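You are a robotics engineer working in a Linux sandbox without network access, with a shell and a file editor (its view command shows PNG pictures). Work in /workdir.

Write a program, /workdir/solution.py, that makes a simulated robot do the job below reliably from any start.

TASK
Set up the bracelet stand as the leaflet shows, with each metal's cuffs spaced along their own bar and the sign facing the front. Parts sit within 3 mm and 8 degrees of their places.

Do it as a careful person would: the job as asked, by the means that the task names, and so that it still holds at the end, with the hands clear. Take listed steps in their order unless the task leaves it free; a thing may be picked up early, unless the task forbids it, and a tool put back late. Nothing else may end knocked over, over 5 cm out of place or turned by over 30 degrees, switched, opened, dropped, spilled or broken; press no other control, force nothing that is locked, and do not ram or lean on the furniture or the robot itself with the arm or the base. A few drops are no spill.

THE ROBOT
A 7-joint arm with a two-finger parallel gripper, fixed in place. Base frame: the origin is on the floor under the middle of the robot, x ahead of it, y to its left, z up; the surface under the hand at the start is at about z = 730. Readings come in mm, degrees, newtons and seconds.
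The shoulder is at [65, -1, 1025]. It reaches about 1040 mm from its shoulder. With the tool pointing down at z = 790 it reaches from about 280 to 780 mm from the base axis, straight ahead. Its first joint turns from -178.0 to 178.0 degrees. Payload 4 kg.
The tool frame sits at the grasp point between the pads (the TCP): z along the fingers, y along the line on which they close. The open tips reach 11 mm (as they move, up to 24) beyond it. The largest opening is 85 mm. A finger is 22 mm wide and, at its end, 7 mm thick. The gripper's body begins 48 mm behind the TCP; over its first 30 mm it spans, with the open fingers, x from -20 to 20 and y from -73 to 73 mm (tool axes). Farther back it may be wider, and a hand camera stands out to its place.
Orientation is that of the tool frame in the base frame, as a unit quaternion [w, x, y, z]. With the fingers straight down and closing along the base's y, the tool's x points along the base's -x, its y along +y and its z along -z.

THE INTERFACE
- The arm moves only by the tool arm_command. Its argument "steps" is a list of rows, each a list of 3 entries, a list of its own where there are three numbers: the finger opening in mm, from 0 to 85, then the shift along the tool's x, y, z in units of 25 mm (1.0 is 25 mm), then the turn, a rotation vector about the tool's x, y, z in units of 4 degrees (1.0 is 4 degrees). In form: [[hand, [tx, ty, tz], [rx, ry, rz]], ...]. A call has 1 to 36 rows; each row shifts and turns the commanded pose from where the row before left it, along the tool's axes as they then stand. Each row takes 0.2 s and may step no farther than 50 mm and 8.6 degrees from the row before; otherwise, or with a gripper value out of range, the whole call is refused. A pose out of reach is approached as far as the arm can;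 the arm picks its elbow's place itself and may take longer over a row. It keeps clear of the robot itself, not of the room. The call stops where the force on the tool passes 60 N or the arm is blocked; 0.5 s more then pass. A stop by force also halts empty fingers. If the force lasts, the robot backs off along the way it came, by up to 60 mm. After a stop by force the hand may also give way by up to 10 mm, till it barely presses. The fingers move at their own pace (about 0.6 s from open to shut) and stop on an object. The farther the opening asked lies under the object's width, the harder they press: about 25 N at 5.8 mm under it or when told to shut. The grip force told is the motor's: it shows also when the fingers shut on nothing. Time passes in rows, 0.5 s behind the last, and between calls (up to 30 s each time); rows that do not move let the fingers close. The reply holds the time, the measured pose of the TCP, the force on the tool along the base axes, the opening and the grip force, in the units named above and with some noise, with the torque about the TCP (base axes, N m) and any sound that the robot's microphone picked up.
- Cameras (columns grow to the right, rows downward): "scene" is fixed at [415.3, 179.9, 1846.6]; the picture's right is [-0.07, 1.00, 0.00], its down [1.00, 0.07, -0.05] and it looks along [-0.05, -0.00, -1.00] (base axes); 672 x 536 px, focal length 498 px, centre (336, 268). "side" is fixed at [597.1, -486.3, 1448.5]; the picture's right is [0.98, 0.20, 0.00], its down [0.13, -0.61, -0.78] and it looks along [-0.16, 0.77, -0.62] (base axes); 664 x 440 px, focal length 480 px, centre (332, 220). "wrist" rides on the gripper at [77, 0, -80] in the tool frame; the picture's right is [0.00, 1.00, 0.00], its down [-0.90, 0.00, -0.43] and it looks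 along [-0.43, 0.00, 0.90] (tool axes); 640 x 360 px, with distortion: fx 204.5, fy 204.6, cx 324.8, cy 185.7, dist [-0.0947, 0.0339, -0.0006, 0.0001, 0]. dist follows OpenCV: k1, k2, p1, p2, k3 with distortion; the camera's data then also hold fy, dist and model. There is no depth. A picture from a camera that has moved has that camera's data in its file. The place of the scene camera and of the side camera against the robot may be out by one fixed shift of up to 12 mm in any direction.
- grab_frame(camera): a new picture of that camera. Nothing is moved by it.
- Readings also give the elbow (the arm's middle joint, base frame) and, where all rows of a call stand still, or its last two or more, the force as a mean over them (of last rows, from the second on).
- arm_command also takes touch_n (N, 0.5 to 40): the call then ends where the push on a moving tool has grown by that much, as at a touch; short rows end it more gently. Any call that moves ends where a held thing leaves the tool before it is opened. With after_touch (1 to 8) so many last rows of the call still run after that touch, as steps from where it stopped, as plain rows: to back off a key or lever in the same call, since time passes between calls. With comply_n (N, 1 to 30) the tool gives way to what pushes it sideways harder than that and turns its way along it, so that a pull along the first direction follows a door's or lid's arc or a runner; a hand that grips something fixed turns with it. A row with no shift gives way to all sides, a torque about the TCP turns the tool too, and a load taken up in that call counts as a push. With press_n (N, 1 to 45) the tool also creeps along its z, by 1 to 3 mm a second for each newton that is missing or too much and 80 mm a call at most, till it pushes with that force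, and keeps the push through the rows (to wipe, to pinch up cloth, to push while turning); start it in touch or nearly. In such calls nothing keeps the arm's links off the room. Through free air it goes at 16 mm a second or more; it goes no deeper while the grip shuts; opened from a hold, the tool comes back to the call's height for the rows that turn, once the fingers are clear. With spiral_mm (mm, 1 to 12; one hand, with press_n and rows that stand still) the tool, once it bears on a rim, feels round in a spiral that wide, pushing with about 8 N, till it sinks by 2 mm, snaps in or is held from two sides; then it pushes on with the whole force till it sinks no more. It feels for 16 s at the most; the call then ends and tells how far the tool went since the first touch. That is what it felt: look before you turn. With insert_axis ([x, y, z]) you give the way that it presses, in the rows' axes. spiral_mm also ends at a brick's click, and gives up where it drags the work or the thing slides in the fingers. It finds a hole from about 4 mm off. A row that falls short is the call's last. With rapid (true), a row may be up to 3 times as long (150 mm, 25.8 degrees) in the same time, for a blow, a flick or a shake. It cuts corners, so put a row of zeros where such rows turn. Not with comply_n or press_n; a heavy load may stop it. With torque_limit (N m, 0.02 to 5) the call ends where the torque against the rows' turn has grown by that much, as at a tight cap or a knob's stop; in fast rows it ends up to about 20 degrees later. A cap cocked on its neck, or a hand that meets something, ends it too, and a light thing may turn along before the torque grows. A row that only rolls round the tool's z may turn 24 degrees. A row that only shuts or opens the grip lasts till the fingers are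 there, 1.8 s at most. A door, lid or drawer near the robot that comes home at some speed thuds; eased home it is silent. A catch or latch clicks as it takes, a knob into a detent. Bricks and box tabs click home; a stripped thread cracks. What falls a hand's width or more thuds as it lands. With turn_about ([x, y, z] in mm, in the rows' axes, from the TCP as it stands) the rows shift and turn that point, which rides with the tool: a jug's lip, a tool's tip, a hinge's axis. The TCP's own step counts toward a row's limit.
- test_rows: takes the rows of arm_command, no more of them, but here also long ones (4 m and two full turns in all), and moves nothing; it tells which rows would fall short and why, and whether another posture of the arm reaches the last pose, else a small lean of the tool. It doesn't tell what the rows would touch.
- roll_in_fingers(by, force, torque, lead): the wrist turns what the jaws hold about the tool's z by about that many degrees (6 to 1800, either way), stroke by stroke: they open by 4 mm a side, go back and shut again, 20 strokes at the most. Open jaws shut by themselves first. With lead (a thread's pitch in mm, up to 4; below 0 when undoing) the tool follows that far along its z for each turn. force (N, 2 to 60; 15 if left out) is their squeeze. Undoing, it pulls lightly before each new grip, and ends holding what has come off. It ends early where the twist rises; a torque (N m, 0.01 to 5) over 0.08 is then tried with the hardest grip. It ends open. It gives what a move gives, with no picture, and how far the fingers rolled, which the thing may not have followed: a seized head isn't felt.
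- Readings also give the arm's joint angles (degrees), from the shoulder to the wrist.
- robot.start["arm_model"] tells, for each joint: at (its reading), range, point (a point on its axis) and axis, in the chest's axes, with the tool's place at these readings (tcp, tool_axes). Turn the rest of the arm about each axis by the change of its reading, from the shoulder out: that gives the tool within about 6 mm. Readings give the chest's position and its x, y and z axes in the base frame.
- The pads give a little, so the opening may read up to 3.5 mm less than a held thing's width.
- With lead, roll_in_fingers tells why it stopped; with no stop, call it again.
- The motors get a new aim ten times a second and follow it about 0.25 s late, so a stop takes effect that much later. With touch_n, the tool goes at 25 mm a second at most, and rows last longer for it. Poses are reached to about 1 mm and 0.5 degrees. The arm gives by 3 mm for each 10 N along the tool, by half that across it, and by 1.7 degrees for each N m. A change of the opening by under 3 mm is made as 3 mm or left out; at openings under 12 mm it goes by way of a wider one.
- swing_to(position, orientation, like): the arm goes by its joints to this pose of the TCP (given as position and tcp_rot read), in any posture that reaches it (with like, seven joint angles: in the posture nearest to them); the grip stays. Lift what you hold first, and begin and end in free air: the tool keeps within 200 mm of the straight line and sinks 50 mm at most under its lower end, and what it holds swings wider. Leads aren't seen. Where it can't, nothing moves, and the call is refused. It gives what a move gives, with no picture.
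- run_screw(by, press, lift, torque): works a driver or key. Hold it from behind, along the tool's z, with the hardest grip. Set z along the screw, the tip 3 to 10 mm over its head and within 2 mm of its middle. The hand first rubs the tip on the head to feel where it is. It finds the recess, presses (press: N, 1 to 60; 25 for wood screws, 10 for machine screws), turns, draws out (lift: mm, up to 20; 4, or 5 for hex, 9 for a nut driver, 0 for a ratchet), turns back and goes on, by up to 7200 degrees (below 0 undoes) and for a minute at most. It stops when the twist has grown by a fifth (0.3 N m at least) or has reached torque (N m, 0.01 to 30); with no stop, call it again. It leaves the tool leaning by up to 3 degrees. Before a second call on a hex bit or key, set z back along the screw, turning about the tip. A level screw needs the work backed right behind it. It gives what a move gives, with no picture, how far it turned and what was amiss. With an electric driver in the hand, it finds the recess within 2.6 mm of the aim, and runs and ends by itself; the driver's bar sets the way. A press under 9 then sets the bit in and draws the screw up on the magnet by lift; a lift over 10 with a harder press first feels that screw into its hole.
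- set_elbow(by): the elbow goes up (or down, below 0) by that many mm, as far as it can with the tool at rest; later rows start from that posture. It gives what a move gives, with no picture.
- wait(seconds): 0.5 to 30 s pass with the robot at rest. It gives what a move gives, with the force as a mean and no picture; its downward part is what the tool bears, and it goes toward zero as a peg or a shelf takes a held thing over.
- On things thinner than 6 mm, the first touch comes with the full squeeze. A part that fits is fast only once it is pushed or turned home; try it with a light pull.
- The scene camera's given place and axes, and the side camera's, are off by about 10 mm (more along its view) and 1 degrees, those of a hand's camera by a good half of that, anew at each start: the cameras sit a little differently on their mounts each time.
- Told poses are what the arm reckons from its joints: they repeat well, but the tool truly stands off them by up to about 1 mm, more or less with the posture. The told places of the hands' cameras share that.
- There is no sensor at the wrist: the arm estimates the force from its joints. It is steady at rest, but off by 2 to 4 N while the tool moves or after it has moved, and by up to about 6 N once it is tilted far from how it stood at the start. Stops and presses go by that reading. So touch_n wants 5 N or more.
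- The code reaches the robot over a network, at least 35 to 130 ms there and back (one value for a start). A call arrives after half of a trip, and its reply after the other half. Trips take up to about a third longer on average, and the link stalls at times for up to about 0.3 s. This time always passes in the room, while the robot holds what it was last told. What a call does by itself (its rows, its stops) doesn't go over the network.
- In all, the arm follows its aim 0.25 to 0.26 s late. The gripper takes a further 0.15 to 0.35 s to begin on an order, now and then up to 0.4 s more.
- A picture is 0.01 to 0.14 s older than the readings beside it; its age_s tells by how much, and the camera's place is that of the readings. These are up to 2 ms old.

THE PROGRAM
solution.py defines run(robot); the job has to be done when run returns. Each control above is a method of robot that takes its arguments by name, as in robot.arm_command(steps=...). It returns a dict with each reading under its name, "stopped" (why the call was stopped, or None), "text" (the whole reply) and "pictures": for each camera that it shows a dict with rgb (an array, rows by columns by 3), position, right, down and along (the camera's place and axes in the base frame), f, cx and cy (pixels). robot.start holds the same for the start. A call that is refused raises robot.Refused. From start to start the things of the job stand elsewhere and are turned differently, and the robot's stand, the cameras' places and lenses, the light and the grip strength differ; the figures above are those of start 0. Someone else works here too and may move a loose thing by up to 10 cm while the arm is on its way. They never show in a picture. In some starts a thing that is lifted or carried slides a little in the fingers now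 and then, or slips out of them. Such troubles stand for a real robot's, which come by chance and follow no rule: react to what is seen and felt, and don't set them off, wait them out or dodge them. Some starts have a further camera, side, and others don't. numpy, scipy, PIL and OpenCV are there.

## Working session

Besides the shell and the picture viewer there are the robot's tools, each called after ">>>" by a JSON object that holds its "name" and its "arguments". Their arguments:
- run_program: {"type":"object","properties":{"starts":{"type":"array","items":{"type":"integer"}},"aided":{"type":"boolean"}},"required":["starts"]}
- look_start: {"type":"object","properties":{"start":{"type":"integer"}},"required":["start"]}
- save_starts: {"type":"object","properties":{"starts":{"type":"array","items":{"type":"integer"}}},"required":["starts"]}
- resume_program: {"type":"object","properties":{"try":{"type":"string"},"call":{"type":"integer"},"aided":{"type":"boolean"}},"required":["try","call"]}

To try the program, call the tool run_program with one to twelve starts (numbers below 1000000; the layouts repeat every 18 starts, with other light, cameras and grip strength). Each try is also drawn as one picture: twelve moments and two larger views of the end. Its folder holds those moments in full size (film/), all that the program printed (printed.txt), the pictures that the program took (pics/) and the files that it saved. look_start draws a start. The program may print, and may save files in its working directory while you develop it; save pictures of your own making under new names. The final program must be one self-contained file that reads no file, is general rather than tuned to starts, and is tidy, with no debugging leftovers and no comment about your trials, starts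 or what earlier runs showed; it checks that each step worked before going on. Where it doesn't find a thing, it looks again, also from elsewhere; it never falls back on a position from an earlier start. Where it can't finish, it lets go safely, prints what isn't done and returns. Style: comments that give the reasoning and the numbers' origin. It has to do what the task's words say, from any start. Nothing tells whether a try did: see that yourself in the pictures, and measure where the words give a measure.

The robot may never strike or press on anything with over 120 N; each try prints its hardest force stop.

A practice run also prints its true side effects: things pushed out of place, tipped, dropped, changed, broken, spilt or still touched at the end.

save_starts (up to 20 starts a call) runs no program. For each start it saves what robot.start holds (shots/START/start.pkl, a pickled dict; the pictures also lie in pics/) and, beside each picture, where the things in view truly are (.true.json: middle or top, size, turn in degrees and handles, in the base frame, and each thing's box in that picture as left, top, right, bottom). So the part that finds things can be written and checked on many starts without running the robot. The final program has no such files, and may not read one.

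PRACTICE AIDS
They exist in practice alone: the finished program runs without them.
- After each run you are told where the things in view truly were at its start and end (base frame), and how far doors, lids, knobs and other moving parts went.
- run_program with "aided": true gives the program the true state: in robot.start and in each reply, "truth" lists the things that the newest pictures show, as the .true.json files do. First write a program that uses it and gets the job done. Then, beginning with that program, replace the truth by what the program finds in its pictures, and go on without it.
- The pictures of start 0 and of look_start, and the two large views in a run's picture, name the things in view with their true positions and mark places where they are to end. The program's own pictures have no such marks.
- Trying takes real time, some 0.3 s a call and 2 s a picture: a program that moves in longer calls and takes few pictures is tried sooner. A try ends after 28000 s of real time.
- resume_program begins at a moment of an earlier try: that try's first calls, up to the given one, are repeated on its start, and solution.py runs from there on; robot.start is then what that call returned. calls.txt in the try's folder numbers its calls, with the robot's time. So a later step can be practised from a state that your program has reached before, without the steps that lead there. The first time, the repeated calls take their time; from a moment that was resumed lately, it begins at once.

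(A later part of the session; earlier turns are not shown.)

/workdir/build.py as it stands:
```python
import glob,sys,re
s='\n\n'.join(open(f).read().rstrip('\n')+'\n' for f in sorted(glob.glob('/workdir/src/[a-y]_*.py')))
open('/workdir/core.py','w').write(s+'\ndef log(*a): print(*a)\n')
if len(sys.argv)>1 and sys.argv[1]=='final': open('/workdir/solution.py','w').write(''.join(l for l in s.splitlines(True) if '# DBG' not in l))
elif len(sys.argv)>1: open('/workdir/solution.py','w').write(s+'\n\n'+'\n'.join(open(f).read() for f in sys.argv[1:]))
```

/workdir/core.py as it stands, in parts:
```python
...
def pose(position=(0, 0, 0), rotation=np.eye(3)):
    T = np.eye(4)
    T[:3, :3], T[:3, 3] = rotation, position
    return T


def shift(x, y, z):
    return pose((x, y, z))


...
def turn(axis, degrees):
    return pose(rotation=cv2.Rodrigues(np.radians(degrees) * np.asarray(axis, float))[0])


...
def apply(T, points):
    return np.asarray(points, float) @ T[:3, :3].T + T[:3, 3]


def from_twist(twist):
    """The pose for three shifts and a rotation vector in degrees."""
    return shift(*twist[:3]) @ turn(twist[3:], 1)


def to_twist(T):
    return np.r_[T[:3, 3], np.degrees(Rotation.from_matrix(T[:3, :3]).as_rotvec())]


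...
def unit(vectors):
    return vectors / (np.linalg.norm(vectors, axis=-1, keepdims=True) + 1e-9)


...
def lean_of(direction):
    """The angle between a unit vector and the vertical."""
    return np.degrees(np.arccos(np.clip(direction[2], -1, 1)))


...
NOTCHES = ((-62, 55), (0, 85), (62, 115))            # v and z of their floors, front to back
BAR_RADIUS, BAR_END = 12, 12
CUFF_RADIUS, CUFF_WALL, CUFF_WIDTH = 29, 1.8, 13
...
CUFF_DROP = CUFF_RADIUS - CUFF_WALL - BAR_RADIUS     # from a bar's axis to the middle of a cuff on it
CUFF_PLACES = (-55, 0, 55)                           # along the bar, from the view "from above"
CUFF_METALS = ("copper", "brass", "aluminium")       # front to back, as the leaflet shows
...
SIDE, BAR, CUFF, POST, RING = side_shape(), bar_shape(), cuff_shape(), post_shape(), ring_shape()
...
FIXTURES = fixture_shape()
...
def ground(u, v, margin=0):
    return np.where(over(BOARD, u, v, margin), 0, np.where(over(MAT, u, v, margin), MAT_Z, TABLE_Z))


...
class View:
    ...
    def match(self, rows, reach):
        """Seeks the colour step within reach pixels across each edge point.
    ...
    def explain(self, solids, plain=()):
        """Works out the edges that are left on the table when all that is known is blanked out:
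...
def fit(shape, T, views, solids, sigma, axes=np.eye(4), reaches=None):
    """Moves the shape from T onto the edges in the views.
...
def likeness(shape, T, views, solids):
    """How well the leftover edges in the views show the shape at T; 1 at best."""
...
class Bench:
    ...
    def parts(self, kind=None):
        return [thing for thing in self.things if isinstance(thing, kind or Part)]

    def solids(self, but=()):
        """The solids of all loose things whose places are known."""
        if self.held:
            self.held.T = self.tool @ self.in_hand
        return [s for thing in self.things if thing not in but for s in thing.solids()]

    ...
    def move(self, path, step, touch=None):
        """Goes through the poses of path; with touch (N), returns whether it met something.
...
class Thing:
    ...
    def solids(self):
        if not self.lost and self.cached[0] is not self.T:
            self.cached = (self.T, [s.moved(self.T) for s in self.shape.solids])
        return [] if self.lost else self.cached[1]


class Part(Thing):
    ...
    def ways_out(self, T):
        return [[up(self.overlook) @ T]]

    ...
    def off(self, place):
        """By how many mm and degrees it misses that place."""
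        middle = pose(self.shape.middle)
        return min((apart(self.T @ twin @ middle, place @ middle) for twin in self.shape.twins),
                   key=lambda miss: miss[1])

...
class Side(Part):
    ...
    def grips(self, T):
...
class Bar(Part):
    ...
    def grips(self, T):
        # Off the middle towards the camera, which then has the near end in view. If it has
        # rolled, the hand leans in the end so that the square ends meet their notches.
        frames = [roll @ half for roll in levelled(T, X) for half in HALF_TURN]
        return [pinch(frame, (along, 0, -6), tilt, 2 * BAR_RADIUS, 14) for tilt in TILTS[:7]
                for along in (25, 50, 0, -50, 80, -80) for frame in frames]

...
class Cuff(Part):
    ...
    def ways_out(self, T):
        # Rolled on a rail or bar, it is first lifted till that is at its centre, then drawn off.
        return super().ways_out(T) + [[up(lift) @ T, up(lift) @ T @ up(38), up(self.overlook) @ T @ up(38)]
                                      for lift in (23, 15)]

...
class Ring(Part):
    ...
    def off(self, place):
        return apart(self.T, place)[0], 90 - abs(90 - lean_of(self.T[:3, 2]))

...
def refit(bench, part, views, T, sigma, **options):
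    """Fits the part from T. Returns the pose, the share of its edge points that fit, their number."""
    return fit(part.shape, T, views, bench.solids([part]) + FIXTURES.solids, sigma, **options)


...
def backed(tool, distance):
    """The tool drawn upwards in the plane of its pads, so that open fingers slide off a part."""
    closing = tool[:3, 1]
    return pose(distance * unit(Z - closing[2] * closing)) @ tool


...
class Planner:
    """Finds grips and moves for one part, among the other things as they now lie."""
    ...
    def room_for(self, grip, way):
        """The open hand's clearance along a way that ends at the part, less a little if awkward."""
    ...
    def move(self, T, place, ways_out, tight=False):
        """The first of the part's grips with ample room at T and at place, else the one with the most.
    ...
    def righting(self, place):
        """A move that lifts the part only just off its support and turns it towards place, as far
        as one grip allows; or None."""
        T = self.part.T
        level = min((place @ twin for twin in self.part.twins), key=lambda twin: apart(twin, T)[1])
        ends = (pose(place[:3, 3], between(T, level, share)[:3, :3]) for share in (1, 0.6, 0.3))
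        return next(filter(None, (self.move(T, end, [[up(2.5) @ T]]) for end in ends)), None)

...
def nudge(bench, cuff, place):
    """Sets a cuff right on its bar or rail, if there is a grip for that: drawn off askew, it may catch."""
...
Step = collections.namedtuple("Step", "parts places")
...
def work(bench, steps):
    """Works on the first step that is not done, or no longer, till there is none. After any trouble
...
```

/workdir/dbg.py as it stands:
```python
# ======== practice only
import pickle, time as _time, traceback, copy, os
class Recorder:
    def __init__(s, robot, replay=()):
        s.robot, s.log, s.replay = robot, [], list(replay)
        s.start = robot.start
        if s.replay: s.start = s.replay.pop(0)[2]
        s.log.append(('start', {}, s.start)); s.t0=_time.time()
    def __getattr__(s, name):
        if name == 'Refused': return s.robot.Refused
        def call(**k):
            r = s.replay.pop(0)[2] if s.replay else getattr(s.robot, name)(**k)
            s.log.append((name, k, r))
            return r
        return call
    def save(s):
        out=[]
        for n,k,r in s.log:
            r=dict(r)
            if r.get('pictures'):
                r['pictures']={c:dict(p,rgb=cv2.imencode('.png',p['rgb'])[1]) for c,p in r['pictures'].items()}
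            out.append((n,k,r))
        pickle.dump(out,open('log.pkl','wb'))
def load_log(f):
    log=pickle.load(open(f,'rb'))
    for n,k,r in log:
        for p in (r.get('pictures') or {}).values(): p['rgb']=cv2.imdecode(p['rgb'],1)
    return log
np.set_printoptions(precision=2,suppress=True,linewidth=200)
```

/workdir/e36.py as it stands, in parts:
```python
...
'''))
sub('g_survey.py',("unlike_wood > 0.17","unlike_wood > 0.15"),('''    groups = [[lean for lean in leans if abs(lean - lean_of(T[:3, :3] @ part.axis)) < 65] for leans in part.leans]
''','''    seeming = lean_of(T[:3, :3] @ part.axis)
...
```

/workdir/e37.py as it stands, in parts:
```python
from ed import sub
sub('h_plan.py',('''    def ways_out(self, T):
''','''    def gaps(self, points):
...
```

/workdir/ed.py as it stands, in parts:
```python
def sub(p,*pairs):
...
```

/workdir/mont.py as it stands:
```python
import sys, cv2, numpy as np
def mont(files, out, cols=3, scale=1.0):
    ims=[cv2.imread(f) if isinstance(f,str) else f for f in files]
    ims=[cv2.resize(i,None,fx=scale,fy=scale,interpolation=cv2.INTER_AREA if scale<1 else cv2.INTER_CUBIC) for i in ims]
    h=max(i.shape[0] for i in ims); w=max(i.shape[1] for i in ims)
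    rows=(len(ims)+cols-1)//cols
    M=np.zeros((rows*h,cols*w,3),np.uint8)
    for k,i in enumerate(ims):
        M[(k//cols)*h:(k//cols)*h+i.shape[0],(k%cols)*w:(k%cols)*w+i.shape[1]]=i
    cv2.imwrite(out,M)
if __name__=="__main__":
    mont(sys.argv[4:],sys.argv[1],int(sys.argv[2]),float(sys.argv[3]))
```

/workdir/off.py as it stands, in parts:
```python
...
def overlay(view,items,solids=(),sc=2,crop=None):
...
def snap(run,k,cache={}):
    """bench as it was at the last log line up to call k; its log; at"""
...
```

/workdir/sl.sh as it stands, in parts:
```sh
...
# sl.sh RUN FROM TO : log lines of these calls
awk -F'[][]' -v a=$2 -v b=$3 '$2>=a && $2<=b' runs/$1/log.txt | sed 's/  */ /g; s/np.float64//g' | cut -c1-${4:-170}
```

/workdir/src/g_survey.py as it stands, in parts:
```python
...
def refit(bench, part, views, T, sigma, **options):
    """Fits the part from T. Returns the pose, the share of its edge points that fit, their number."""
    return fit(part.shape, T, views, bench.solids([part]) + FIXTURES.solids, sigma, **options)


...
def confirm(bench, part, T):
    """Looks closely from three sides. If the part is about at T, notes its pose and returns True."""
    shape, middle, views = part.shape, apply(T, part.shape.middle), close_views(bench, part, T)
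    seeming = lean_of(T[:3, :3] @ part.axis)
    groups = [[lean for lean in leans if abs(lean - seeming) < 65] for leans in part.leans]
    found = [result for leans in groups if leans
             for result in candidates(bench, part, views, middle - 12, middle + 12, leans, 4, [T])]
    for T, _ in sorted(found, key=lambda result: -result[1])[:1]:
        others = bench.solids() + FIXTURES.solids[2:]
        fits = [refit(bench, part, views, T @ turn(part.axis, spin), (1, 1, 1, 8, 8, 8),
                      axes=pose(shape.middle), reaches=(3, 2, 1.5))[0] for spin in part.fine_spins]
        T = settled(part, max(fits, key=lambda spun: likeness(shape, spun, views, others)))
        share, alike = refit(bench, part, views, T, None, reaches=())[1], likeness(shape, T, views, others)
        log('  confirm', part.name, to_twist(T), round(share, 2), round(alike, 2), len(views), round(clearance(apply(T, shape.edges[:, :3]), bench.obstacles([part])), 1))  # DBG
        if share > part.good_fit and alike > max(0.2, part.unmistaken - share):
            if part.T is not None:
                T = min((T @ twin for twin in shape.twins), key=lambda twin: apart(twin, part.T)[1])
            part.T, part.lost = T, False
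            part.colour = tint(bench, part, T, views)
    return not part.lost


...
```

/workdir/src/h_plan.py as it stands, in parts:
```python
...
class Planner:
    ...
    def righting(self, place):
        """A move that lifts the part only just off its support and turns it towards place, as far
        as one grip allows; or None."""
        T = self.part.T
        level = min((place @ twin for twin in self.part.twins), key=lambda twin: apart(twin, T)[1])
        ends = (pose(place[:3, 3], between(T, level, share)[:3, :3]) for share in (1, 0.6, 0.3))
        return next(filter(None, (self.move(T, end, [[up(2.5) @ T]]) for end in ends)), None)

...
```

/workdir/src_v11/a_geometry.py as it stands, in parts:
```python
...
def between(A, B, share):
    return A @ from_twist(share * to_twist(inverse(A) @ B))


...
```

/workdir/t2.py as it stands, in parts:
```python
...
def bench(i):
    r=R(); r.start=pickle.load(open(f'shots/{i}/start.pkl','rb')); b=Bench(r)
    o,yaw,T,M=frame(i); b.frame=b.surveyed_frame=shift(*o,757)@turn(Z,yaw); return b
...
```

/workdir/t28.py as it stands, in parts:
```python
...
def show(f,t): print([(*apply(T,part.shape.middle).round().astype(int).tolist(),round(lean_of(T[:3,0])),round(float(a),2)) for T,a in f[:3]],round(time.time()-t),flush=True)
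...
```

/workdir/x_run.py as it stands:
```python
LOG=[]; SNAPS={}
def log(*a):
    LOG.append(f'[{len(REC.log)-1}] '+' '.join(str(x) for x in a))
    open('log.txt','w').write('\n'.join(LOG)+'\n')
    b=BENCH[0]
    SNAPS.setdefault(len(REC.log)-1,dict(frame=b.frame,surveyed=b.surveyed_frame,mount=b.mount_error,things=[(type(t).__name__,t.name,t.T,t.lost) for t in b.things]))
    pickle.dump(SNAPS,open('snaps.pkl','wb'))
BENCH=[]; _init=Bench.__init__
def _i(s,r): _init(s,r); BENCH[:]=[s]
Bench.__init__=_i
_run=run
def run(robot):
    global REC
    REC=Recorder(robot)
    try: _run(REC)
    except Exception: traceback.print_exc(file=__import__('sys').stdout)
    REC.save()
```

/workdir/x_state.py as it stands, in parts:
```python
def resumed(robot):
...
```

>>> {"name": "resume_program", "arguments": {"try": "041_start147", "call": 333}}

```text
start 147: the program ran to its end; ended at 747 s after 1 calls; force stops 0; side effects: none; picture: runs/042_start147/film.png
truly, at the start (base frame, mm): stepped side middle [252.0, 654.0, 811.0], turned -45.0 degrees; stepped side middle [286.0, 620.0, 811.0], turned -45.0 degrees; velvet bar middle [316.0, 576.0, 751.0], turned 45.0 degrees; velvet bar middle [355.0, 537.0, 751.0], turned 45.0 degrees; velvet bar middle [394.0, 499.0, 751.0], turned 45.0 degrees; copper cuff middle [728.0, 122.0, 776.0], turned -45.0 degrees; copper cuff middle [623.0, 86.0, 776.0], turned -45.0 degrees; copper cuff middle [832.0, 159.0, 776.0], turned -45.0 degrees; brass cuff middle [691.0, 18.0, 776.0], turned -45.0 degrees; brass cuff middle [694.0, 156.0, 776.0], turned -45.0 degrees; brass cuff middle [798.0, 193.0, 776.0], turned -45.0 degrees; aluminium cuff middle [764.0, 227.0, 776.0], turned -45.0 degrees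; aluminium cuff middle [762.0, 88.0, 776.0], turned -45.0 degrees; aluminium cuff middle [657.0, 52.0, 776.0], turned -45.0 degrees; shop sign middle [230.0, 433.0, 760.0], turned -45.0 degrees; ring post middle [593.0, 444.0, 776.0], turned 62.0 degrees
truly, at the end (base frame, mm): stepped side middle [398.0, 408.0, 816.0], turned -45.0 degrees; stepped side middle [540.0, 267.0, 816.0], turned -45.0 degrees; velvet bar middle [513.0, 381.0, 878.0], turned -45.0 degrees; velvet bar middle [469.0, 337.0, 848.0], turned 135.0 degrees; velvet bar middle [425.0, 295.0, 818.0], turned -45.0 degrees; copper cuff middle [728.0, 122.0, 776.0], turned -45.0 degrees; copper cuff middle [623.0, 86.0, 776.0], turned -45.0 degrees; copper cuff middle [832.0, 159.0, 776.0], turned -45.0 degrees; brass cuff middle [691.0, 18.0, 776.0], turned -45.0 degrees; brass cuff middle [694.0, 156.0, 776.0], turned -45.0 degrees; brass cuff middle [798.0, 193.0, 776.0], turned -45.0 degrees; aluminium cuff middle [764.0, 227.0, 776.0], turned -45.0 degrees; aluminium cuff middle [762.0, 88.0, 776.0], turned -45.0 degrees; aluminium cuff middle [658.0, 51.0, 772.0], turned -46.0 degrees; shop sign middle [230.0, 433.0, 760.0], turned -45.0 degrees; ring post middle [593.0, 444.0, 776.0], turned 62.0 degrees
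Traceback (most recent call last):
  File "solution.py", line 2430, in run
    b=resumed(REC); BENCH[:]=[b]
                    ^^^^^
NameError: name 'BENCH' is not defined. Did you mean: 'Bench'?
```

```bash
cd /workdir && cat > x_rail.py <<'EOF'
def run(robot):
    b=resumed(robot); BENCH[:]=[b]
    log('survey',1,to_twist(b.surveyed_frame),to_twist(b.mount_error))
    def step_of(k):
        v,floor=NOTCHES[k]
        row=sorted([c for c in b.parts(Cuff) if c.name.startswith(CUFF_METALS[k])],key=lambda c:c.T[1,3])
        return Step(row,[shift(u,v,floor+BAR_END/2-CUFF_DROP) for u in CUFF_PLACES])
    S=[step_of(k) for k in range(3)]
    work(b,[Step(S[2].parts[:1],S[2].places[:1])])
    for k,j,roll in ((1,0,-80),(1,1,120),(1,2,60),(0,1,-110)):
        s=S[k]; c=s.parts[j]; rack=min(c.racks,key=c.off)
        for n in range(4):
            if c.off(rack@turn(X,roll))[1]>10: nudge(b,c,rack@turn(X,roll))
        log('=== ROLLED',c.name,roll,to_twist(c.T)); c.lost=True; c.aims=[]
        work(b,[Step([c],[s.places[j]])])
EOF
python3 build.py dbg.py x_state.py x_rail.py x_run.py
```

```text
(no output)
```

>>> {"name": "resume_program", "arguments": {"try": "041_start147", "call": 333}}

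```text
start 147: the program ran to its end; ended at 1795 s after 403 calls; force stops 0; side effects: none; picture: runs/043_start147/film.png
truly, at the start (base frame, mm): stepped side middle [252.0, 654.0, 811.0], turned -45.0 degrees; stepped side middle [286.0, 620.0, 811.0], turned -45.0 degrees; velvet bar middle [316.0, 576.0, 751.0], turned 45.0 degrees; velvet bar middle [355.0, 537.0, 751.0], turned 45.0 degrees; velvet bar middle [394.0, 499.0, 751.0], turned 45.0 degrees; copper cuff middle [728.0, 122.0, 776.0], turned -45.0 degrees; copper cuff middle [623.0, 86.0, 776.0], turned -45.0 degrees; copper cuff middle [832.0, 159.0, 776.0], turned -45.0 degrees; brass cuff middle [691.0, 18.0, 776.0], turned -45.0 degrees; brass cuff middle [694.0, 156.0, 776.0], turned -45.0 degrees; brass cuff middle [798.0, 193.0, 776.0], turned -45.0 degrees; aluminium cuff middle [764.0, 227.0, 776.0], turned -45.0 degrees; aluminium cuff middle [762.0, 88.0, 776.0], turned -45.0 degrees; aluminium cuff middle [657.0, 52.0, 776.0], turned -45.0 degrees; shop sign middle [230.0, 433.0, 760.0], turned -45.0 degrees; ring post middle [593.0, 444.0, 776.0], turned 62.0 degrees
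truly, at the end (base frame, mm): stepped side middle [399.0, 408.0, 816.0], turned -45.0 degrees; stepped side middle [540.0, 267.0, 816.0], turned -45.0 degrees; velvet bar middle [513.0, 381.0, 878.0], turned -45.0 degrees; velvet bar middle [469.0, 337.0, 848.0], turned 135.0 degrees; velvet bar middle [425.0, 294.0, 818.0], turned -45.0 degrees; copper cuff middle [728.0, 122.0, 776.0], turned -45.0 degrees; copper cuff middle [623.0, 86.0, 776.0], turned -45.0 degrees; copper cuff middle [832.0, 159.0, 776.0], turned -45.0 degrees; brass cuff middle [691.0, 18.0, 776.0], turned -45.0 degrees; brass cuff middle [694.0, 156.0, 776.0], turned -45.0 degrees; brass cuff middle [798.0, 193.0, 776.0], turned -45.0 degrees; aluminium cuff middle [764.0, 227.0, 776.0], turned -45.0 degrees; aluminium cuff middle [762.0, 88.0, 776.0], turned -45.0 degrees; aluminium cuff middle [340.0, 497.0, 745.0], turned 53.0 degrees; shop sign middle [230.0, 433.0, 760.0], turned -45.0 degrees; ring post middle [593.0, 444.0, 776.0], turned 62.0 degrees
Trouble: the aluminium cuff is not where it was.
Trouble: the aluminium cuff slipped out of the fingers.
Traceback (most recent call last):
  File "solution.py", line 2456, in run
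    try: _run(REC)
         ~~~~^^^^^
  File "solution.py", line 2434, in run
    work(b,[Step(S[2].parts[:1],S[2].places[:1])])
    ~~~~^^^^^^^^^^^^^^^^^^^^^^^^^^^^^^^^^^^^^^^^^^
  File "solution.py", line 2336, in work
    find_all(bench)
    ~~~~~~~~^^^^^^^
  File "solution.py", line 1613, in find_all
    find(bench, lost[0])
    ~~~~^^^^^^^^^^^^^^^^
  File "solution.py", line 1600, in find
    raise Stuck(f"the {part.name} is nowhere to be seen")
<run_path>.Stuck: the aluminium cuff is nowhere to be seen
```

```bash
cd /workdir; grep -E "TROUBLE|stock|plan|sunk|slid|touch |ROLLED|confirm|gauge" runs/043_start147/log.txt | sed 's/  */ /g; s/np.float64//g' | cut -c1-150 | head -90
```

```text
[1] plan aluminium cuff 1.4 13 3 [-218.9 18.86 10.64 -125.97 -51.17 21.61]
[9] slid [-0.8 0. 1.72 -0. -3.92 -0. ]
[34] stock 0.76 [ 0.33 -0.45 0.37 -0.08 0.06 -0.05]
[44] confirm aluminium cuff [-242.35 43.01 10.23 -65.92 162.59 -14.89] 0.59 0.33 3 -0.7
[44] plan aluminium cuff 0.9 4.1 1 [-208.44 21.56 -11.5 100.84 41.77 -100.84]
[55] slid [ 2.37 0.27 2.26 -0.18 -4.42 -0.09]
[60] slid [-0.07 0.09 5. -0.04 -4.3 -0.05]
[69] plan aluminium cuff 2.9 4.1 1 [-210. 30. 6.27 0. 0. 0. ]
[73] TROUBLE the aluminium cuff is not where it was [-207.59 -4.72 70.6 ] 932.7
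[83] stock 0.72 [ 0.1 0.12 -0.22 -0.04 0.02 0.03]
[123] confirm aluminium cuff [-203.74 22.53 -11.5 40.32 -83.3 40.32] 0.45 0.39 3 -0.0
[136] confirm aluminium cuff [-203.85 22.48 -11.5 39.81 -83.47 39.81] 0.43 0.39 3 -0.0
[148] confirm aluminium cuff [-164.49 -17.35 -3.37 -98.84 -26.97 -128.81] 0.16 0.11 3 1.2
[180] confirm aluminium cuff [-204.56 21.8 -3.93 30.06 -79.4 46.62] 0.49 0.38 3 2.1
[191] confirm aluminium cuff [-203.64 23.22 -11.5 34.54 -85.11 34.54] 0.47 0.39 3 -0.0
[202] confirm aluminium cuff [-335.04 -154.56 5.77 -26.3 -60.64 65.9 ] 0.24 0.12 3 3.9
[235] confirm aluminium cuff [-205.58 21.91 -11.5 36.84 -84.42 36.84] 0.37 0.38 3 -0.0
[245] confirm aluminium cuff [-204.52 21.84 -3.88 29.68 -78.82 46.24] 0.51 0.37 3 2.0
[245] plan aluminium cuff 4.3 58 1 [335. -70. 16.8 0. 0. 0. ]
[255] TROUBLE the aluminium cuff slipped out of the fingers [-207.66 21.31 32.2 ] 1407.5
[265] stock 0.73 [-0.02 0.03 0.05 0. -0.02 -0.02]
[290] confirm aluminium cuff [-202.49 23.66 -4.13 32.6 -67.09 41.64] 0.39 0.4 3 0.1
[303] confirm aluminium cuff [-202.56 23.68 -4.19 32.21 -67.54 40.4 ] 0.39 0.4 3 0.1
[335] confirm aluminium cuff [-200.78 24.05 -11.5 41.83 -82.77 41.83] 0.48 0.38 3 -0.0
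[345] confirm aluminium cuff [-200.42 24.01 -11.5 43.5 -82.17 43.5 ] 0.46 0.38 3 -0.0
[355] confirm aluminium cuff [-334.82 -153.27 4.01 -55.89 -81.9 45.35] 0.26 0.12 3 2.1
[390] confirm aluminium cuff [-201.29 23.96 -11.5 41.1 -83.03 41.1 ] 0.48 0.4 3 -0.0
[403] confirm aluminium cuff [-203.74 23.08 -11.5 37.83 -84.11 37.83] 0.41 0.39 3 -0.0
```

```bash
cd /workdir && cat > t81.py <<'EOF'
from off import *
b,lg,at=snap('043_start147',335)
T=from_twist(np.array([-200.78,24.05,-11.5,41.83,-82.77,41.83]))
ks=[k for k in range(322,336) if lg[k][0]=='grab_frame'][-3:]
ims=[];ims2=[]
for k in ks:
    v=at(k); ims.append(overlay(v,[],sc=4,crop=(T[:3,3],60))); ims2.append(overlay(v,[(CUFF,T)],sc=4,crop=(T[:3,3],60)))
mont(ims+ims2,'v_a.png',3)
EOF
OMP_NUM_THREADS=1 python3 t81.py
```

```text
(no output)
```

View /workdir/v_a.png

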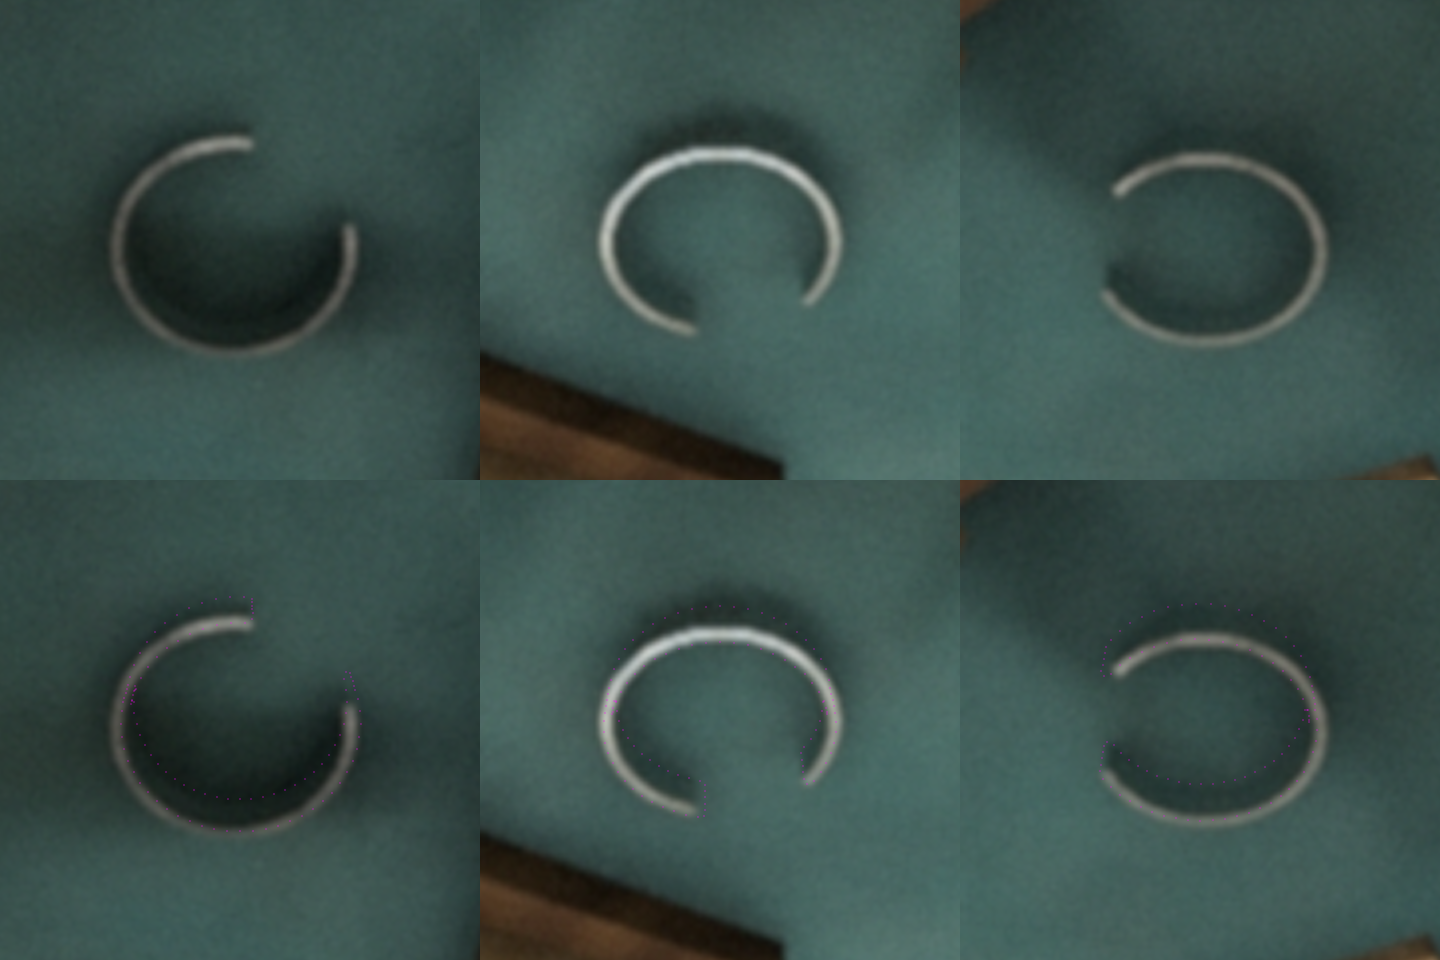

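```bash
cd /workdir && cat > t82.py <<'EOF'
from off import *
import re
def laid(b,c,T,views):
    axis=T[:3,0]*np.sign(T[2,0])
    F=shift(*T[:2,3],ground(*apply(T,CUFF.skin)[:,:2].T,-2).max()+CUFF_WIDTH/2)@turn(unit(np.cross(axis,Z)),lean_of(axis))@pose(rotation=T[:3,:3])
    return refit(b,c,views,F,(0.3,3,3,5,0.3,0.3))[0]
for f in sorted(glob.glob('runs/0[234]*/log.txt')):
    run=f.split('/')[1]
    if int(run[:3])<26 or not os.path.exists(f'runs/{run}/snaps.pkl') or not os.path.exists(f'runs/{run}/log.pkl'): continue
    for l in open(f):
        m=re.match(r'\[(\d+)\]\s+confirm (.*cuff) \[(.*)\] (\S+) (\S+) (\d)',l)
        if not m: continue
        k=int(m[1]); T=from_twist(np.array(m[3].split(),float)); tilt=90-abs(90-lean_of(T[:3,0]))
        if tilt>35 or T[2,3]>25: continue
        try: b,lg,at=snap(run,k)
        except Exception as e: print(run,e); break
        c=[p for p in b.parts(Cuff) if p.lost][:1]
        if not c: continue
        c=c[0]; views=[at(j) for j in [j for j in range(max(k-25,1),k+1) if lg[j][0]=='grab_frame'][-int(m[6]):]]
        plain=[t for t in b.things if t.shape in (SIDE,BAR) and not t.lost]
        for v in views: v.explain(b.solids([c,*plain])+FIXTURES.solids[2:],plain)
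        F=laid(b,c,T,views); o=b.solids()+FIXTURES.solids[2:]
        print(run,k,m[2][:4],T[:3,3].round(1),'tilt',round(tilt),m[4],m[5],'| flat',F[:3,3].round(1),round(refit(b,c,views,F,None,reaches=())[1],2),round(likeness(CUFF,F,views,o),2),flush=True)
EOF
OMP_NUM_THREADS=1 timeout 550 python3 t82.py | sed 's/  */ /g'
```

```text
040_start138 397 bras [-39.2 81.6 6.5] tilt 0 0.5 0.23 | flat [-39.1 81.8 6.3] 0.52 0.23
040_start138 410 bras [-41.2 80.8 6.5] tilt 0 0.39 0.21 | flat [-40.5 82.4 6.4] 0.47 0.24
040_start138 422 bras [-40.4 64.6 -21. ] tilt 0 0.0 0.09 | flat [-40.6 65.5 6.5] 0.26 0.04
040_start138 475 bras [-41. 82. 6.5] tilt 0 0.5 0.24 | flat [-39.6 81.3 6.4] 0.56 0.27
040_start138 497 bras [-41. 81.3 6.5] tilt 0 0.44 0.23 | flat [-39.9 82.1 6.3] 0.63 0.29
040_start138 570 bras [-41.2 81.7 6.5] tilt 0 0.44 0.25 | flat [-40.1 82.1 6.5] 0.52 0.26
040_start138 582 bras [-41.2 82.6 6.5] tilt 0 0.52 0.25 | flat [-39.8 82. 6.4] 0.59 0.27
040_start138 614 alum [-40.7 81.3 6.5] tilt 0 0.49 0.24 | flat [-39.5 82.2 6.3] 0.5 0.22
040_start138 634 alum [-40.9 83. 12. ] tilt 15 0.5 0.22 | flat [-41. 84.2 6.4] 0.42 0.1
040_start138 692 alum [-41.1 81.7 6.5] tilt 0 0.49 0.25 | flat [-39.5 81.6 6.5] 0.52 0.26
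040_start138 714 alum [-41.4 82.1 6.5] tilt 0 0.48 0.25 | flat [-40.4 82.1 6.6] 0.53 0.26
040_start138 769 alum [-39. 81.9 6.5] tilt 0 0.45 0.23 | flat [-39.4 81.8 6.4] 0.48 0.23
040_start138 781 alum [-39.8 82.8 10.6] tilt 16 0.62 0.32 | flat [-39.4 81.6 6.4] 0.52 0.27
040_start139 311 alum [-212.1 127.9 -11.5] tilt 0 0.49 0.43 | flat [-212.7 127.8 -11.6] 0.51 0.45
040_start139 322 alum [-213.1 127.3 -11.5] tilt 0 0.52 0.43 | flat [-212.8 127.8 -11.4] 0.52 0.45
040_start139 1104 alum [-186.8 76.3 -11.5] tilt 0 0.51 0.4 | flat [-186.4 76. -11.8] 0.52 0.42
040_start139 1280 alum [-275.2 144.1 -11.5] tilt 0 0.5 0.42 | flat [-276.2 144.6 -12. ] 0.56 0.4
040_start140 396 bras [277.1 -29.1 -11.5] tilt 0 0.71 0.45 | flat [276.8 -29. -11.4] 0.68 0.46
040_start140 488 bras [-179.6 29. -11.5] tilt 0 0.63 0.54 | flat [-180.4 28.2 -12. ] 0.69 0.56
040_start140 570 bras [-191.9 30. -11.5] tilt 0 0.7 0.61 | flat [-191.7 29.9 -11.8] 0.73 0.61
041_start147 495 alum [-205.2 22.4 -5.5] tilt 12 0.45 0.41 | flat [-206.2 21.7 -11.8] 0.42 0.37
041_start147 508 alum [-204.3 21.8 -11.5] tilt 0 0.4 0.37 | flat [-206. 21.6 -11.7] 0.42 0.38
041_start147 519 alum [-203.8 23.7 -11.5] tilt 0 0.5 0.38 | flat [-203.6 23.9 -11.8] 0.5 0.39
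043_start147 123 alum [-203.7 22.5 -11.5] tilt 0 0.45 0.39 | flat [-203.8 22.5 -11.5] 0.46 0.39
043_start147 136 alum [-203.8 22.5 -11.5] tilt 0 0.43 0.39 | flat [-204.5 21.7 -10.8] 0.51 0.41
043_start147 148 alum [-164.5 -17.4 -3.4] tilt 15 0.16 0.11 | flat [-163.2 -16. -11.5] 0.12 0.06
043_start147 180 alum [-204.6 21.8 -3.9] tilt 11 0.49 0.38 | flat [-206.7 22.6 -11.9] 0.49 0.38
043_start147 191 alum [-203.6 23.2 -11.5] tilt 0 0.47 0.39 | flat [-203. 22.8 -11.7] 0.49 0.39
043_start147 235 alum [-205.6 21.9 -11.5] tilt 0 0.37 0.38 | flat [-206.7 21.8 -11.9] 0.47 0.4
043_start147 245 alum [-204.5 21.8 -3.9] tilt 11 0.51 0.37 | flat [-206.6 22.7 -11.9] 0.5 0.38
043_start147 290 alum [-202.5 23.7 -4.1] tilt 17 0.39 0.4 | flat [-203.6 22.7 -11.6] 0.43 0.39
043_start147 303 alum [-202.6 23.7 -4.2] tilt 17 0.39 0.4 | flat [-203.9 23. -11.8] 0.46 0.41
043_start147 335 alum [-200.8 24. -11.5] tilt 0 0.48 0.38 | flat [-200.5 23.9 -11.8] 0.46 0.38
043_start147 345 alum [-200.4 24. -11.5] tilt 0 0.46 0.38 | flat [-201.1 24.3 -11.7] 0.47 0.39
043_start147 390 alum [-201.3 24. -11.5] tilt 0 0.48 0.4 | flat [-201.7 23.9 -11.5] 0.46 0.4
043_start147 403 alum [-203.7 23.1 -11.5] tilt 0 0.41 0.39 | flat [-204.5 23.2 -11.9] 0.49 0.41
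```

```bash
cd /workdir && cat > t83.py <<'EOF'
from off import *
b,lg,at=snap('041_start147',335)
c=[p for p in b.parts(Cuff) if lean_of(p.T[:3,2])>60][0]
rack=min(c.racks,key=c.off); print(c.off(rack),CUFF.middle)
T0=c.T
for roll in (-134,-110,-90,-60,-40,40,60,90,110,134):
    c.T=pose(T0[:3,3])@turn(X,roll)
    P=Planner(b,c,c.twins[:1]); t=time.time()
    rooms=sorted([round(float(P.room_for(g,[backed(c.T@g.T,by) for by in (62,20,0)])),1) for g in P.grips(c.T)],reverse=True)
    m=P.righting(rack); W=P.ways_out(c.T); d=P.move(c.T,shift(-55,62,105.8),W)
    print(roll,len(rooms),rooms[:6],'right',m and (round(m.room,1),m.grip.width,to_twist(m.place)[3].round()),'ways',[len(w) for w in W],'direct',d and round(d.room,1),round(time.time()-t))
EOF
OMP_NUM_THREADS=1 python3 t83.py
```

```text
(np.float64(3.3688393780085875), np.float64(134.1443628325439)) [0.   0.   2.21]
-134 134 [4.8, 4.8, 4.8, 4.7, 4.7, 4.7] right (np.float64(0.8), 13, np.float64(-94.0)) ways [3] direct None 1
-110 108 [4.8, 4.8, 4.8, 4.4, 4.4, 4.3] right (np.float64(3.0), 13, np.float64(-77.0)) ways [3] direct None 1
-90 100 [4.8, 4.8, 4.7, 4.4, 4.4, 4.4] right (np.float64(4.8), 13, np.float64(-63.0)) ways [3] direct None 1
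-60 158 [4.8, 4.8, 4.8, 4.5, 4.4, 4.4] right (np.float64(3.0), 13, np.float64(0.0)) ways [3] direct None 1
-40 219 [4.8, 4.8, 4.8, 4.8, 4.8, 4.8] right (np.float64(4.7), 13, np.float64(0.0)) ways [3] direct 4.8 1
40 219 [4.8, 4.8, 4.8, 4.8, 4.7, 4.7] right (np.float64(4.2), 13, np.float64(0.0)) ways [3] direct 4.2 1
60 158 [4.8, 4.8, 4.8, 4.7, 4.7, 4.7] right (np.float64(4.1), 13, np.float64(-0.0)) ways [3] direct None 1
90 100 [4.8, 4.8, 4.7, 4.7, 4.7, 4.6] right (np.float64(4.7), 13, np.float64(36.0)) ways [3] direct None 1
110 108 [4.8, 4.8, 4.8, 4.7, 4.7, 4.6] right (np.float64(4.1), 13, np.float64(44.0)) ways [3] direct None 1
134 134 [4.8, 4.8, 4.8, 4.7, 4.7, 4.6] right (np.float64(3.2), 13, np.float64(54.0)) ways [3, 3] direct None 1
```

```bash
cd /workdir && cat > e38.py <<'EOF'
from ed import sub
sub('h_plan.py',('''        ends = (pose(place[:3, 3], between(T, level, share)[:3, :3]) for share in (1, 0.6, 0.3))
''','''        ends = (pose(place[:3, 3], between(T, level, share)[:3, :3]) for share in (1, 0.6, 0.3, 0.2))
'''))
sub('g_survey.py',('''    return fit(part.shape, T, views, bench.solids([part]) + FIXTURES.solids, sigma, **options)
''','''    T, share, seen = fit(part.shape, T, views, bench.solids([part]) + FIXTURES.solids, sigma, **options)
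    # The wall of a cuff that lies flat mirrors the ground, so that its lower rim need not show.
    return T, share + 0.15 * lies_flat(part, T), seen


def lies_flat(part, T):
    return isinstance(part, Cuff) and abs(T[2, 0]) > np.cos(np.radians(25))


def laid_flat(bench, cuff, T, views, solids):
    """The cuff flat on the ground under T, unless T is clearly more like the views: with only one rim
    to go by, a fit is free to tilt it."""
    axis, floor = T[:3, 0] * np.sign(T[2, 0]), ground(*apply(T, CUFF.skin)[:, :2].T, -2).max()
    flat = pose((*T[:2, 3], floor + CUFF_WIDTH / 2), (turn(unit(np.cross(axis, Z)), lean_of(axis)) @ T)[:3, :3])
    flat = refit(bench, cuff, views, flat, (0.1, 3, 3, 5, 0.1, 0.1))[0]
    return T if likeness(CUFF, T, views, solids) > likeness(CUFF, flat, views, solids) + 0.06 else flat
'''),('''        share, alike = refit(bench, part, views, T, None, reaches=())[1]''','''        if lies_flat(part, T):
            T = laid_flat(bench, part, T, views, others)
        share, alike = refit(bench, part, views, T, None, reaches=())[1]'''),
('''    flat = pose((*T[:2, 3], floor + CUFF_WIDTH / 2), (turn(unit(np.cross(axis, Z)), lean_of(axis)) @ T)[:3, :3])
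    flat = refit(bench, cuff, views, flat, (0.1, 3, 3, 5, 0.1, 0.1))[0]
''','''    flat = turn(unit(np.cross(axis, Z)), lean_of(axis)) @ T
    flat[:3, 3] = *T[:2, 3], floor + CUFF_WIDTH / 2
    flat = refit(bench, cuff, views, flat, (0.1, 3, 3, 5, 0.1, 0.1))[0]
'''))
EOF
python3 e38.py; grep -n "def unit" -A3 src/a_geometry.py; python3 build.py dbg.py x_state.py x_rail.py x_run.py
```

```text
90:def unit(vectors):
91-    return vectors / (np.linalg.norm(vectors, axis=-1, keepdims=True) + 1e-9)
92-
93-
```

>>> {"name": "resume_program", "arguments": {"try": "041_start147", "call": 333}}

```text
start 147: the program ran to its end; ended at 2549 s after 820 calls; force stops 0; side effects: none; picture: runs/044_start147/film.png
truly, at the start (base frame, mm): stepped side middle [252.0, 654.0, 811.0], turned -45.0 degrees; stepped side middle [286.0, 620.0, 811.0], turned -45.0 degrees; velvet bar middle [316.0, 576.0, 751.0], turned 45.0 degrees; velvet bar middle [355.0, 537.0, 751.0], turned 45.0 degrees; velvet bar middle [394.0, 499.0, 751.0], turned 45.0 degrees; copper cuff middle [728.0, 122.0, 776.0], turned -45.0 degrees; copper cuff middle [623.0, 86.0, 776.0], turned -45.0 degrees; copper cuff middle [832.0, 159.0, 776.0], turned -45.0 degrees; brass cuff middle [691.0, 18.0, 776.0], turned -45.0 degrees; brass cuff middle [694.0, 156.0, 776.0], turned -45.0 degrees; brass cuff middle [798.0, 193.0, 776.0], turned -45.0 degrees; aluminium cuff middle [764.0, 227.0, 776.0], turned -45.0 degrees; aluminium cuff middle [762.0, 88.0, 776.0], turned -45.0 degrees; aluminium cuff middle [657.0, 52.0, 776.0], turned -45.0 degrees; shop sign middle [230.0, 433.0, 760.0], turned -45.0 degrees; ring post middle [593.0, 444.0, 776.0], turned 62.0 degrees
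truly, at the end (base frame, mm): stepped side middle [399.0, 409.0, 816.0], turned -45.0 degrees; stepped side middle [541.0, 268.0, 816.0], turned -45.0 degrees; velvet bar middle [513.0, 382.0, 878.0], turned -45.0 degrees; velvet bar middle [470.0, 339.0, 848.0], turned 135.0 degrees; velvet bar middle [426.0, 295.0, 818.0], turned -45.0 degrees; copper cuff middle [426.0, 294.0, 805.0], turned -45.0 degrees; copper cuff middle [623.0, 86.0, 776.0], turned -45.0 degrees; copper cuff middle [832.0, 159.0, 776.0], turned -45.0 degrees; brass cuff middle [431.0, 377.0, 835.0], turned -45.0 degrees; brass cuff middle [470.0, 339.0, 835.0], turned -45.0 degrees; brass cuff middle [509.0, 300.0, 835.0], turned -44.0 degrees; aluminium cuff middle [764.0, 227.0, 776.0], turned -45.0 degrees; aluminium cuff middle [762.0, 88.0, 776.0], turned -45.0 degrees; aluminium cuff middle [474.0, 420.0, 865.0], turned -45.0 degrees; shop sign middle [230.0, 433.0, 760.0], turned -45.0 degrees; ring post middle [593.0, 444.0, 776.0], turned 62.0 degrees
```

```bash
cd /workdir; grep -E "TROUBLE|stock|plan|sunk|slid|touch |ROLLED|confirm|gauge" runs/044_start147/log.txt | sed 's/  */ /g; s/np.float64//g' | cut -c1-130 | head -100
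```

```text
[1] plan nudge aluminium cuff 4.7 13 [ 335. -70. 16.8 -107.31 0.74 -0.34]
[15] plan nudge aluminium cuff 2.9 13 [335. -70. 16.8 -75.47 0.45 -0.67]
[31] plan nudge aluminium cuff 3.7 13 [335. -70. 16.8 -29.79 0.02 -0.75]
[47] plan aluminium cuff 4.6 13 3 [-55. 62. 105.8 0. 0. 0. ]
[60] slid [-0.3 -0.16 -0.69 0.06 1.45 -0.05]
[82] gauge aluminium cuff [-54.89 60.21 107.29] [-0. -0.91 0.28] 0.69 4 roll -12 lead 16
[82] plan nudge aluminium cuff 4.6 13 [-55. 62. 105.8 0. -0. -0. ]
[113] gauge aluminium cuff [-54.71 61.16 107.48] [ 0. -0.18 0.02] 0.64 4 roll -2 lead 11
[113] plan nudge brass cuff 4.5 13 [383. -70. 16.8 -47.99 -0.11 -0.06]
[131] plan nudge brass cuff 4.1 13 [383. -70. 16.8 -67.13 0.12 0.1 ]
[143] plan nudge brass cuff 4.7 13 [383. -70. 16.8 -80. 0. -0. ]
[154] === ROLLED brass cuff -80 [383.71 -70.27 18.5 -79.73 0.59 0.81]
[165] stock 0.9 [ 0.18 -0.11 0.48 -0.02 0.05 -0.02]
[177] confirm brass cuff [384.85 -72.45 17.96 -83.04 -0.32 0.9 ] 0.87 0.46 3 0.4
[177] plan nudge brass cuff 4.8 13 [383. -70. 16.8 -58.13 -0.22 0.63]
[187] slid [-0.07 0.1 -2.53 0.02 -1.92 -0.05]
[194] plan nudge brass cuff 2.8 13 [383. -70. 16.8 -0. -0. 0. ]
[211] plan brass cuff 4.8 13 1 [-55. 0. 75.8 0. 0. 0. ]
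[250] gauge brass cuff [-54.25 -2.89 77.51] [ 0. -0.57 0.24] 0.66 4 roll -12 lead 1
[267] gauge brass cuff [-54.32 -2.85 77.42] [-0. -0.4 0.07] 0.66 8 roll -13 lead 25
[267] plan nudge brass cuff 5.0 13 [-55. 0. 75.8 0. -0. 0. ]
[293] gauge brass cuff [-54.11 -1.11 77.48] [-0. -0.49 -0.26] 0.74 4 roll -2 lead 20
[293] plan nudge brass cuff 4.9 13 [287. 30. 16.8 36.05 -0.15 -0.3 ]
[308] plan nudge brass cuff 1.0 13 [287. 30. 16.8 86.42 0.21 -0.3 ]
[322] plan nudge brass cuff 4.9 13 [287. 30. 16.8 120. -0. -0. ]
[337] === ROLLED brass cuff 120 [288.43 30.18 16.92 120.78 -1.84 -0.63]
[347] stock 0.89 [-0.08 0.05 -0.05 -0.02 -0. -0. ]
[357] confirm brass cuff [288.47 31.04 17.84 120.55 -2.07 -2.05] 0.75 0.35 3 0.5
[357] plan nudge brass cuff 4.4 13 [287. 30. 16.8 84.38 -1.45 -1.43]
[373] plan nudge brass cuff 2.2 13 [287. 30. 16.8 33.98 -0.54 -0.49]
[388] plan brass cuff 4.4 13 3 [ 0. 0. 75.8 0. 0. 0. ]
[421] gauge brass cuff [ 0.58 2.44 76.83] [-0. -0.61 0.2 ] 0.67 4 roll 16 lead 5
[436] gauge brass cuff [ 0.59 2.51 77.08] [ 0. -0.72 -0.21] 0.72 8 roll 13 lead 21
[436] plan nudge brass cuff 3.1 13 [ 0. 0. 75.8 -0. -0. -0. ]
[445] slid [-0.13 0.01 0.48 -0. 1.67 -0.01]
[461] gauge brass cuff [ 0.39 0.99 76.89] [ 0. -0.34 -0.4 ] 0.71 4 roll 2 lead 22
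[461] plan nudge brass cuff 4.8 13 [335. 130. 16.8 36.02 0.08 0.03]
[477] plan nudge brass cuff 4.7 13 [335. 130. 16.8 60. -0. 0. ]
[492] === ROLLED brass cuff 60 [335.64 130.03 16.84 59.87 0.08 -1.49]
[501] stock 0.86 [-0.14 -0.09 0.42 -0.04 0.05 0.05]
[511] confirm brass cuff [336.42 131.44 17.61 65.41 -0.68 -1.11] 0.9 0.42 3 0.3
[511] plan nudge brass cuff 2.7 13 [335. 130. 16.8 26.17 -0.27 -0.45]
[526] plan brass cuff 4.6 13 1 [55. 0. 75.8 0. 0. 0. ]
[533] touch [335.88 99.78 70.08] [-0.3, 0.5, 1.2]
[540] slid [ 0.21 0.17 2.51 -0.06 3.11 0.12]
[558] gauge brass cuff [55.38 -0.38 76.97] [-0. -1.11 0.21] 0.67 4 roll 18 lead 6
[575] gauge brass cuff [55.35 -0.3 77. ] [ 0. -1.05 0.16] 0.72 8 roll 15 lead 22
[575] plan nudge brass cuff 4.1 13 [55. 0. 75.8 -0. 0. -0. ]
[599] gauge brass cuff [55.03 1.2 77.17] [ 0. -0.17 0.46] 0.76 4 roll 1 lead 13
[599] plan nudge copper cuff 4.6 13 [335. 30. 16.8 -32.97 0.08 -0.06]
[613] plan nudge copper cuff 4.2 13 [335. 30. 16.8 -55.8 0.34 -0.24]
[628] plan nudge copper cuff 1.9 13 [335. 30. 16.8 -71.85 0.53 0.33]
[639] plan nudge copper cuff 3.2 13 [335. 30. 16.8 -83.28 0.42 0.16]
[652] === ROLLED copper cuff -110 [334.83 28.65 17.3 -83.36 0.89 0.02]
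[663] stock 0.89 [ 0.13 0.31 -0.64 0.01 -0.11 -0.09]
[673] confirm copper cuff [335.43 27.85 17.56 0.57 128.8 125.67] 0.89 0.44 3 0.3
[673] plan copper cuff 4.8 13 3 [-208.45 18.43 10.65 -86.39 -35.34 34.79]
[706] stock 0.72 [ 0.36 -0.51 0.17 -0.02 0.06 0.01]
[716] confirm copper cuff [-246.33 54.83 10.23 -65.95 162.58 -14.87] 0.64 0.37 3 -0.7
[728] gauge aluminium cuff [-54.78 61.48 107.55] [ 0. -0.02 0.47] 0.69 4 roll -6 lead 11
[740] gauge brass cuff [-53.96 0.19 77.75] [ 0. -0.43 0.14] 0.69 4 roll -2 lead 12
[740] plan copper cuff 0.9 4.1 1 [-208.44 21.56 -11.5 100.84 41.77 -100.84]
[751] slid [ 1.57 0.07 1.47 -0.04 -2.26 -0.01]
[756] slid [ 1.56 0. 1.55 -0. -2.14 -0.01]
[765] plan copper cuff 4.2 58 1 [335. -70. 16.8 0. 0. 0. ]
[779] slid [-1.65 0.02 1.83 -0.04 0.69 0.06]
[784] plan copper cuff 4.8 13 1 [ 0. -62. 45.8 0. 0. 0. ]
[820] gauge copper cuff [ 0.41 -62.01 46.67] [ 0. -0.8 0.24] 0.76 4 roll -3 lead 12
```

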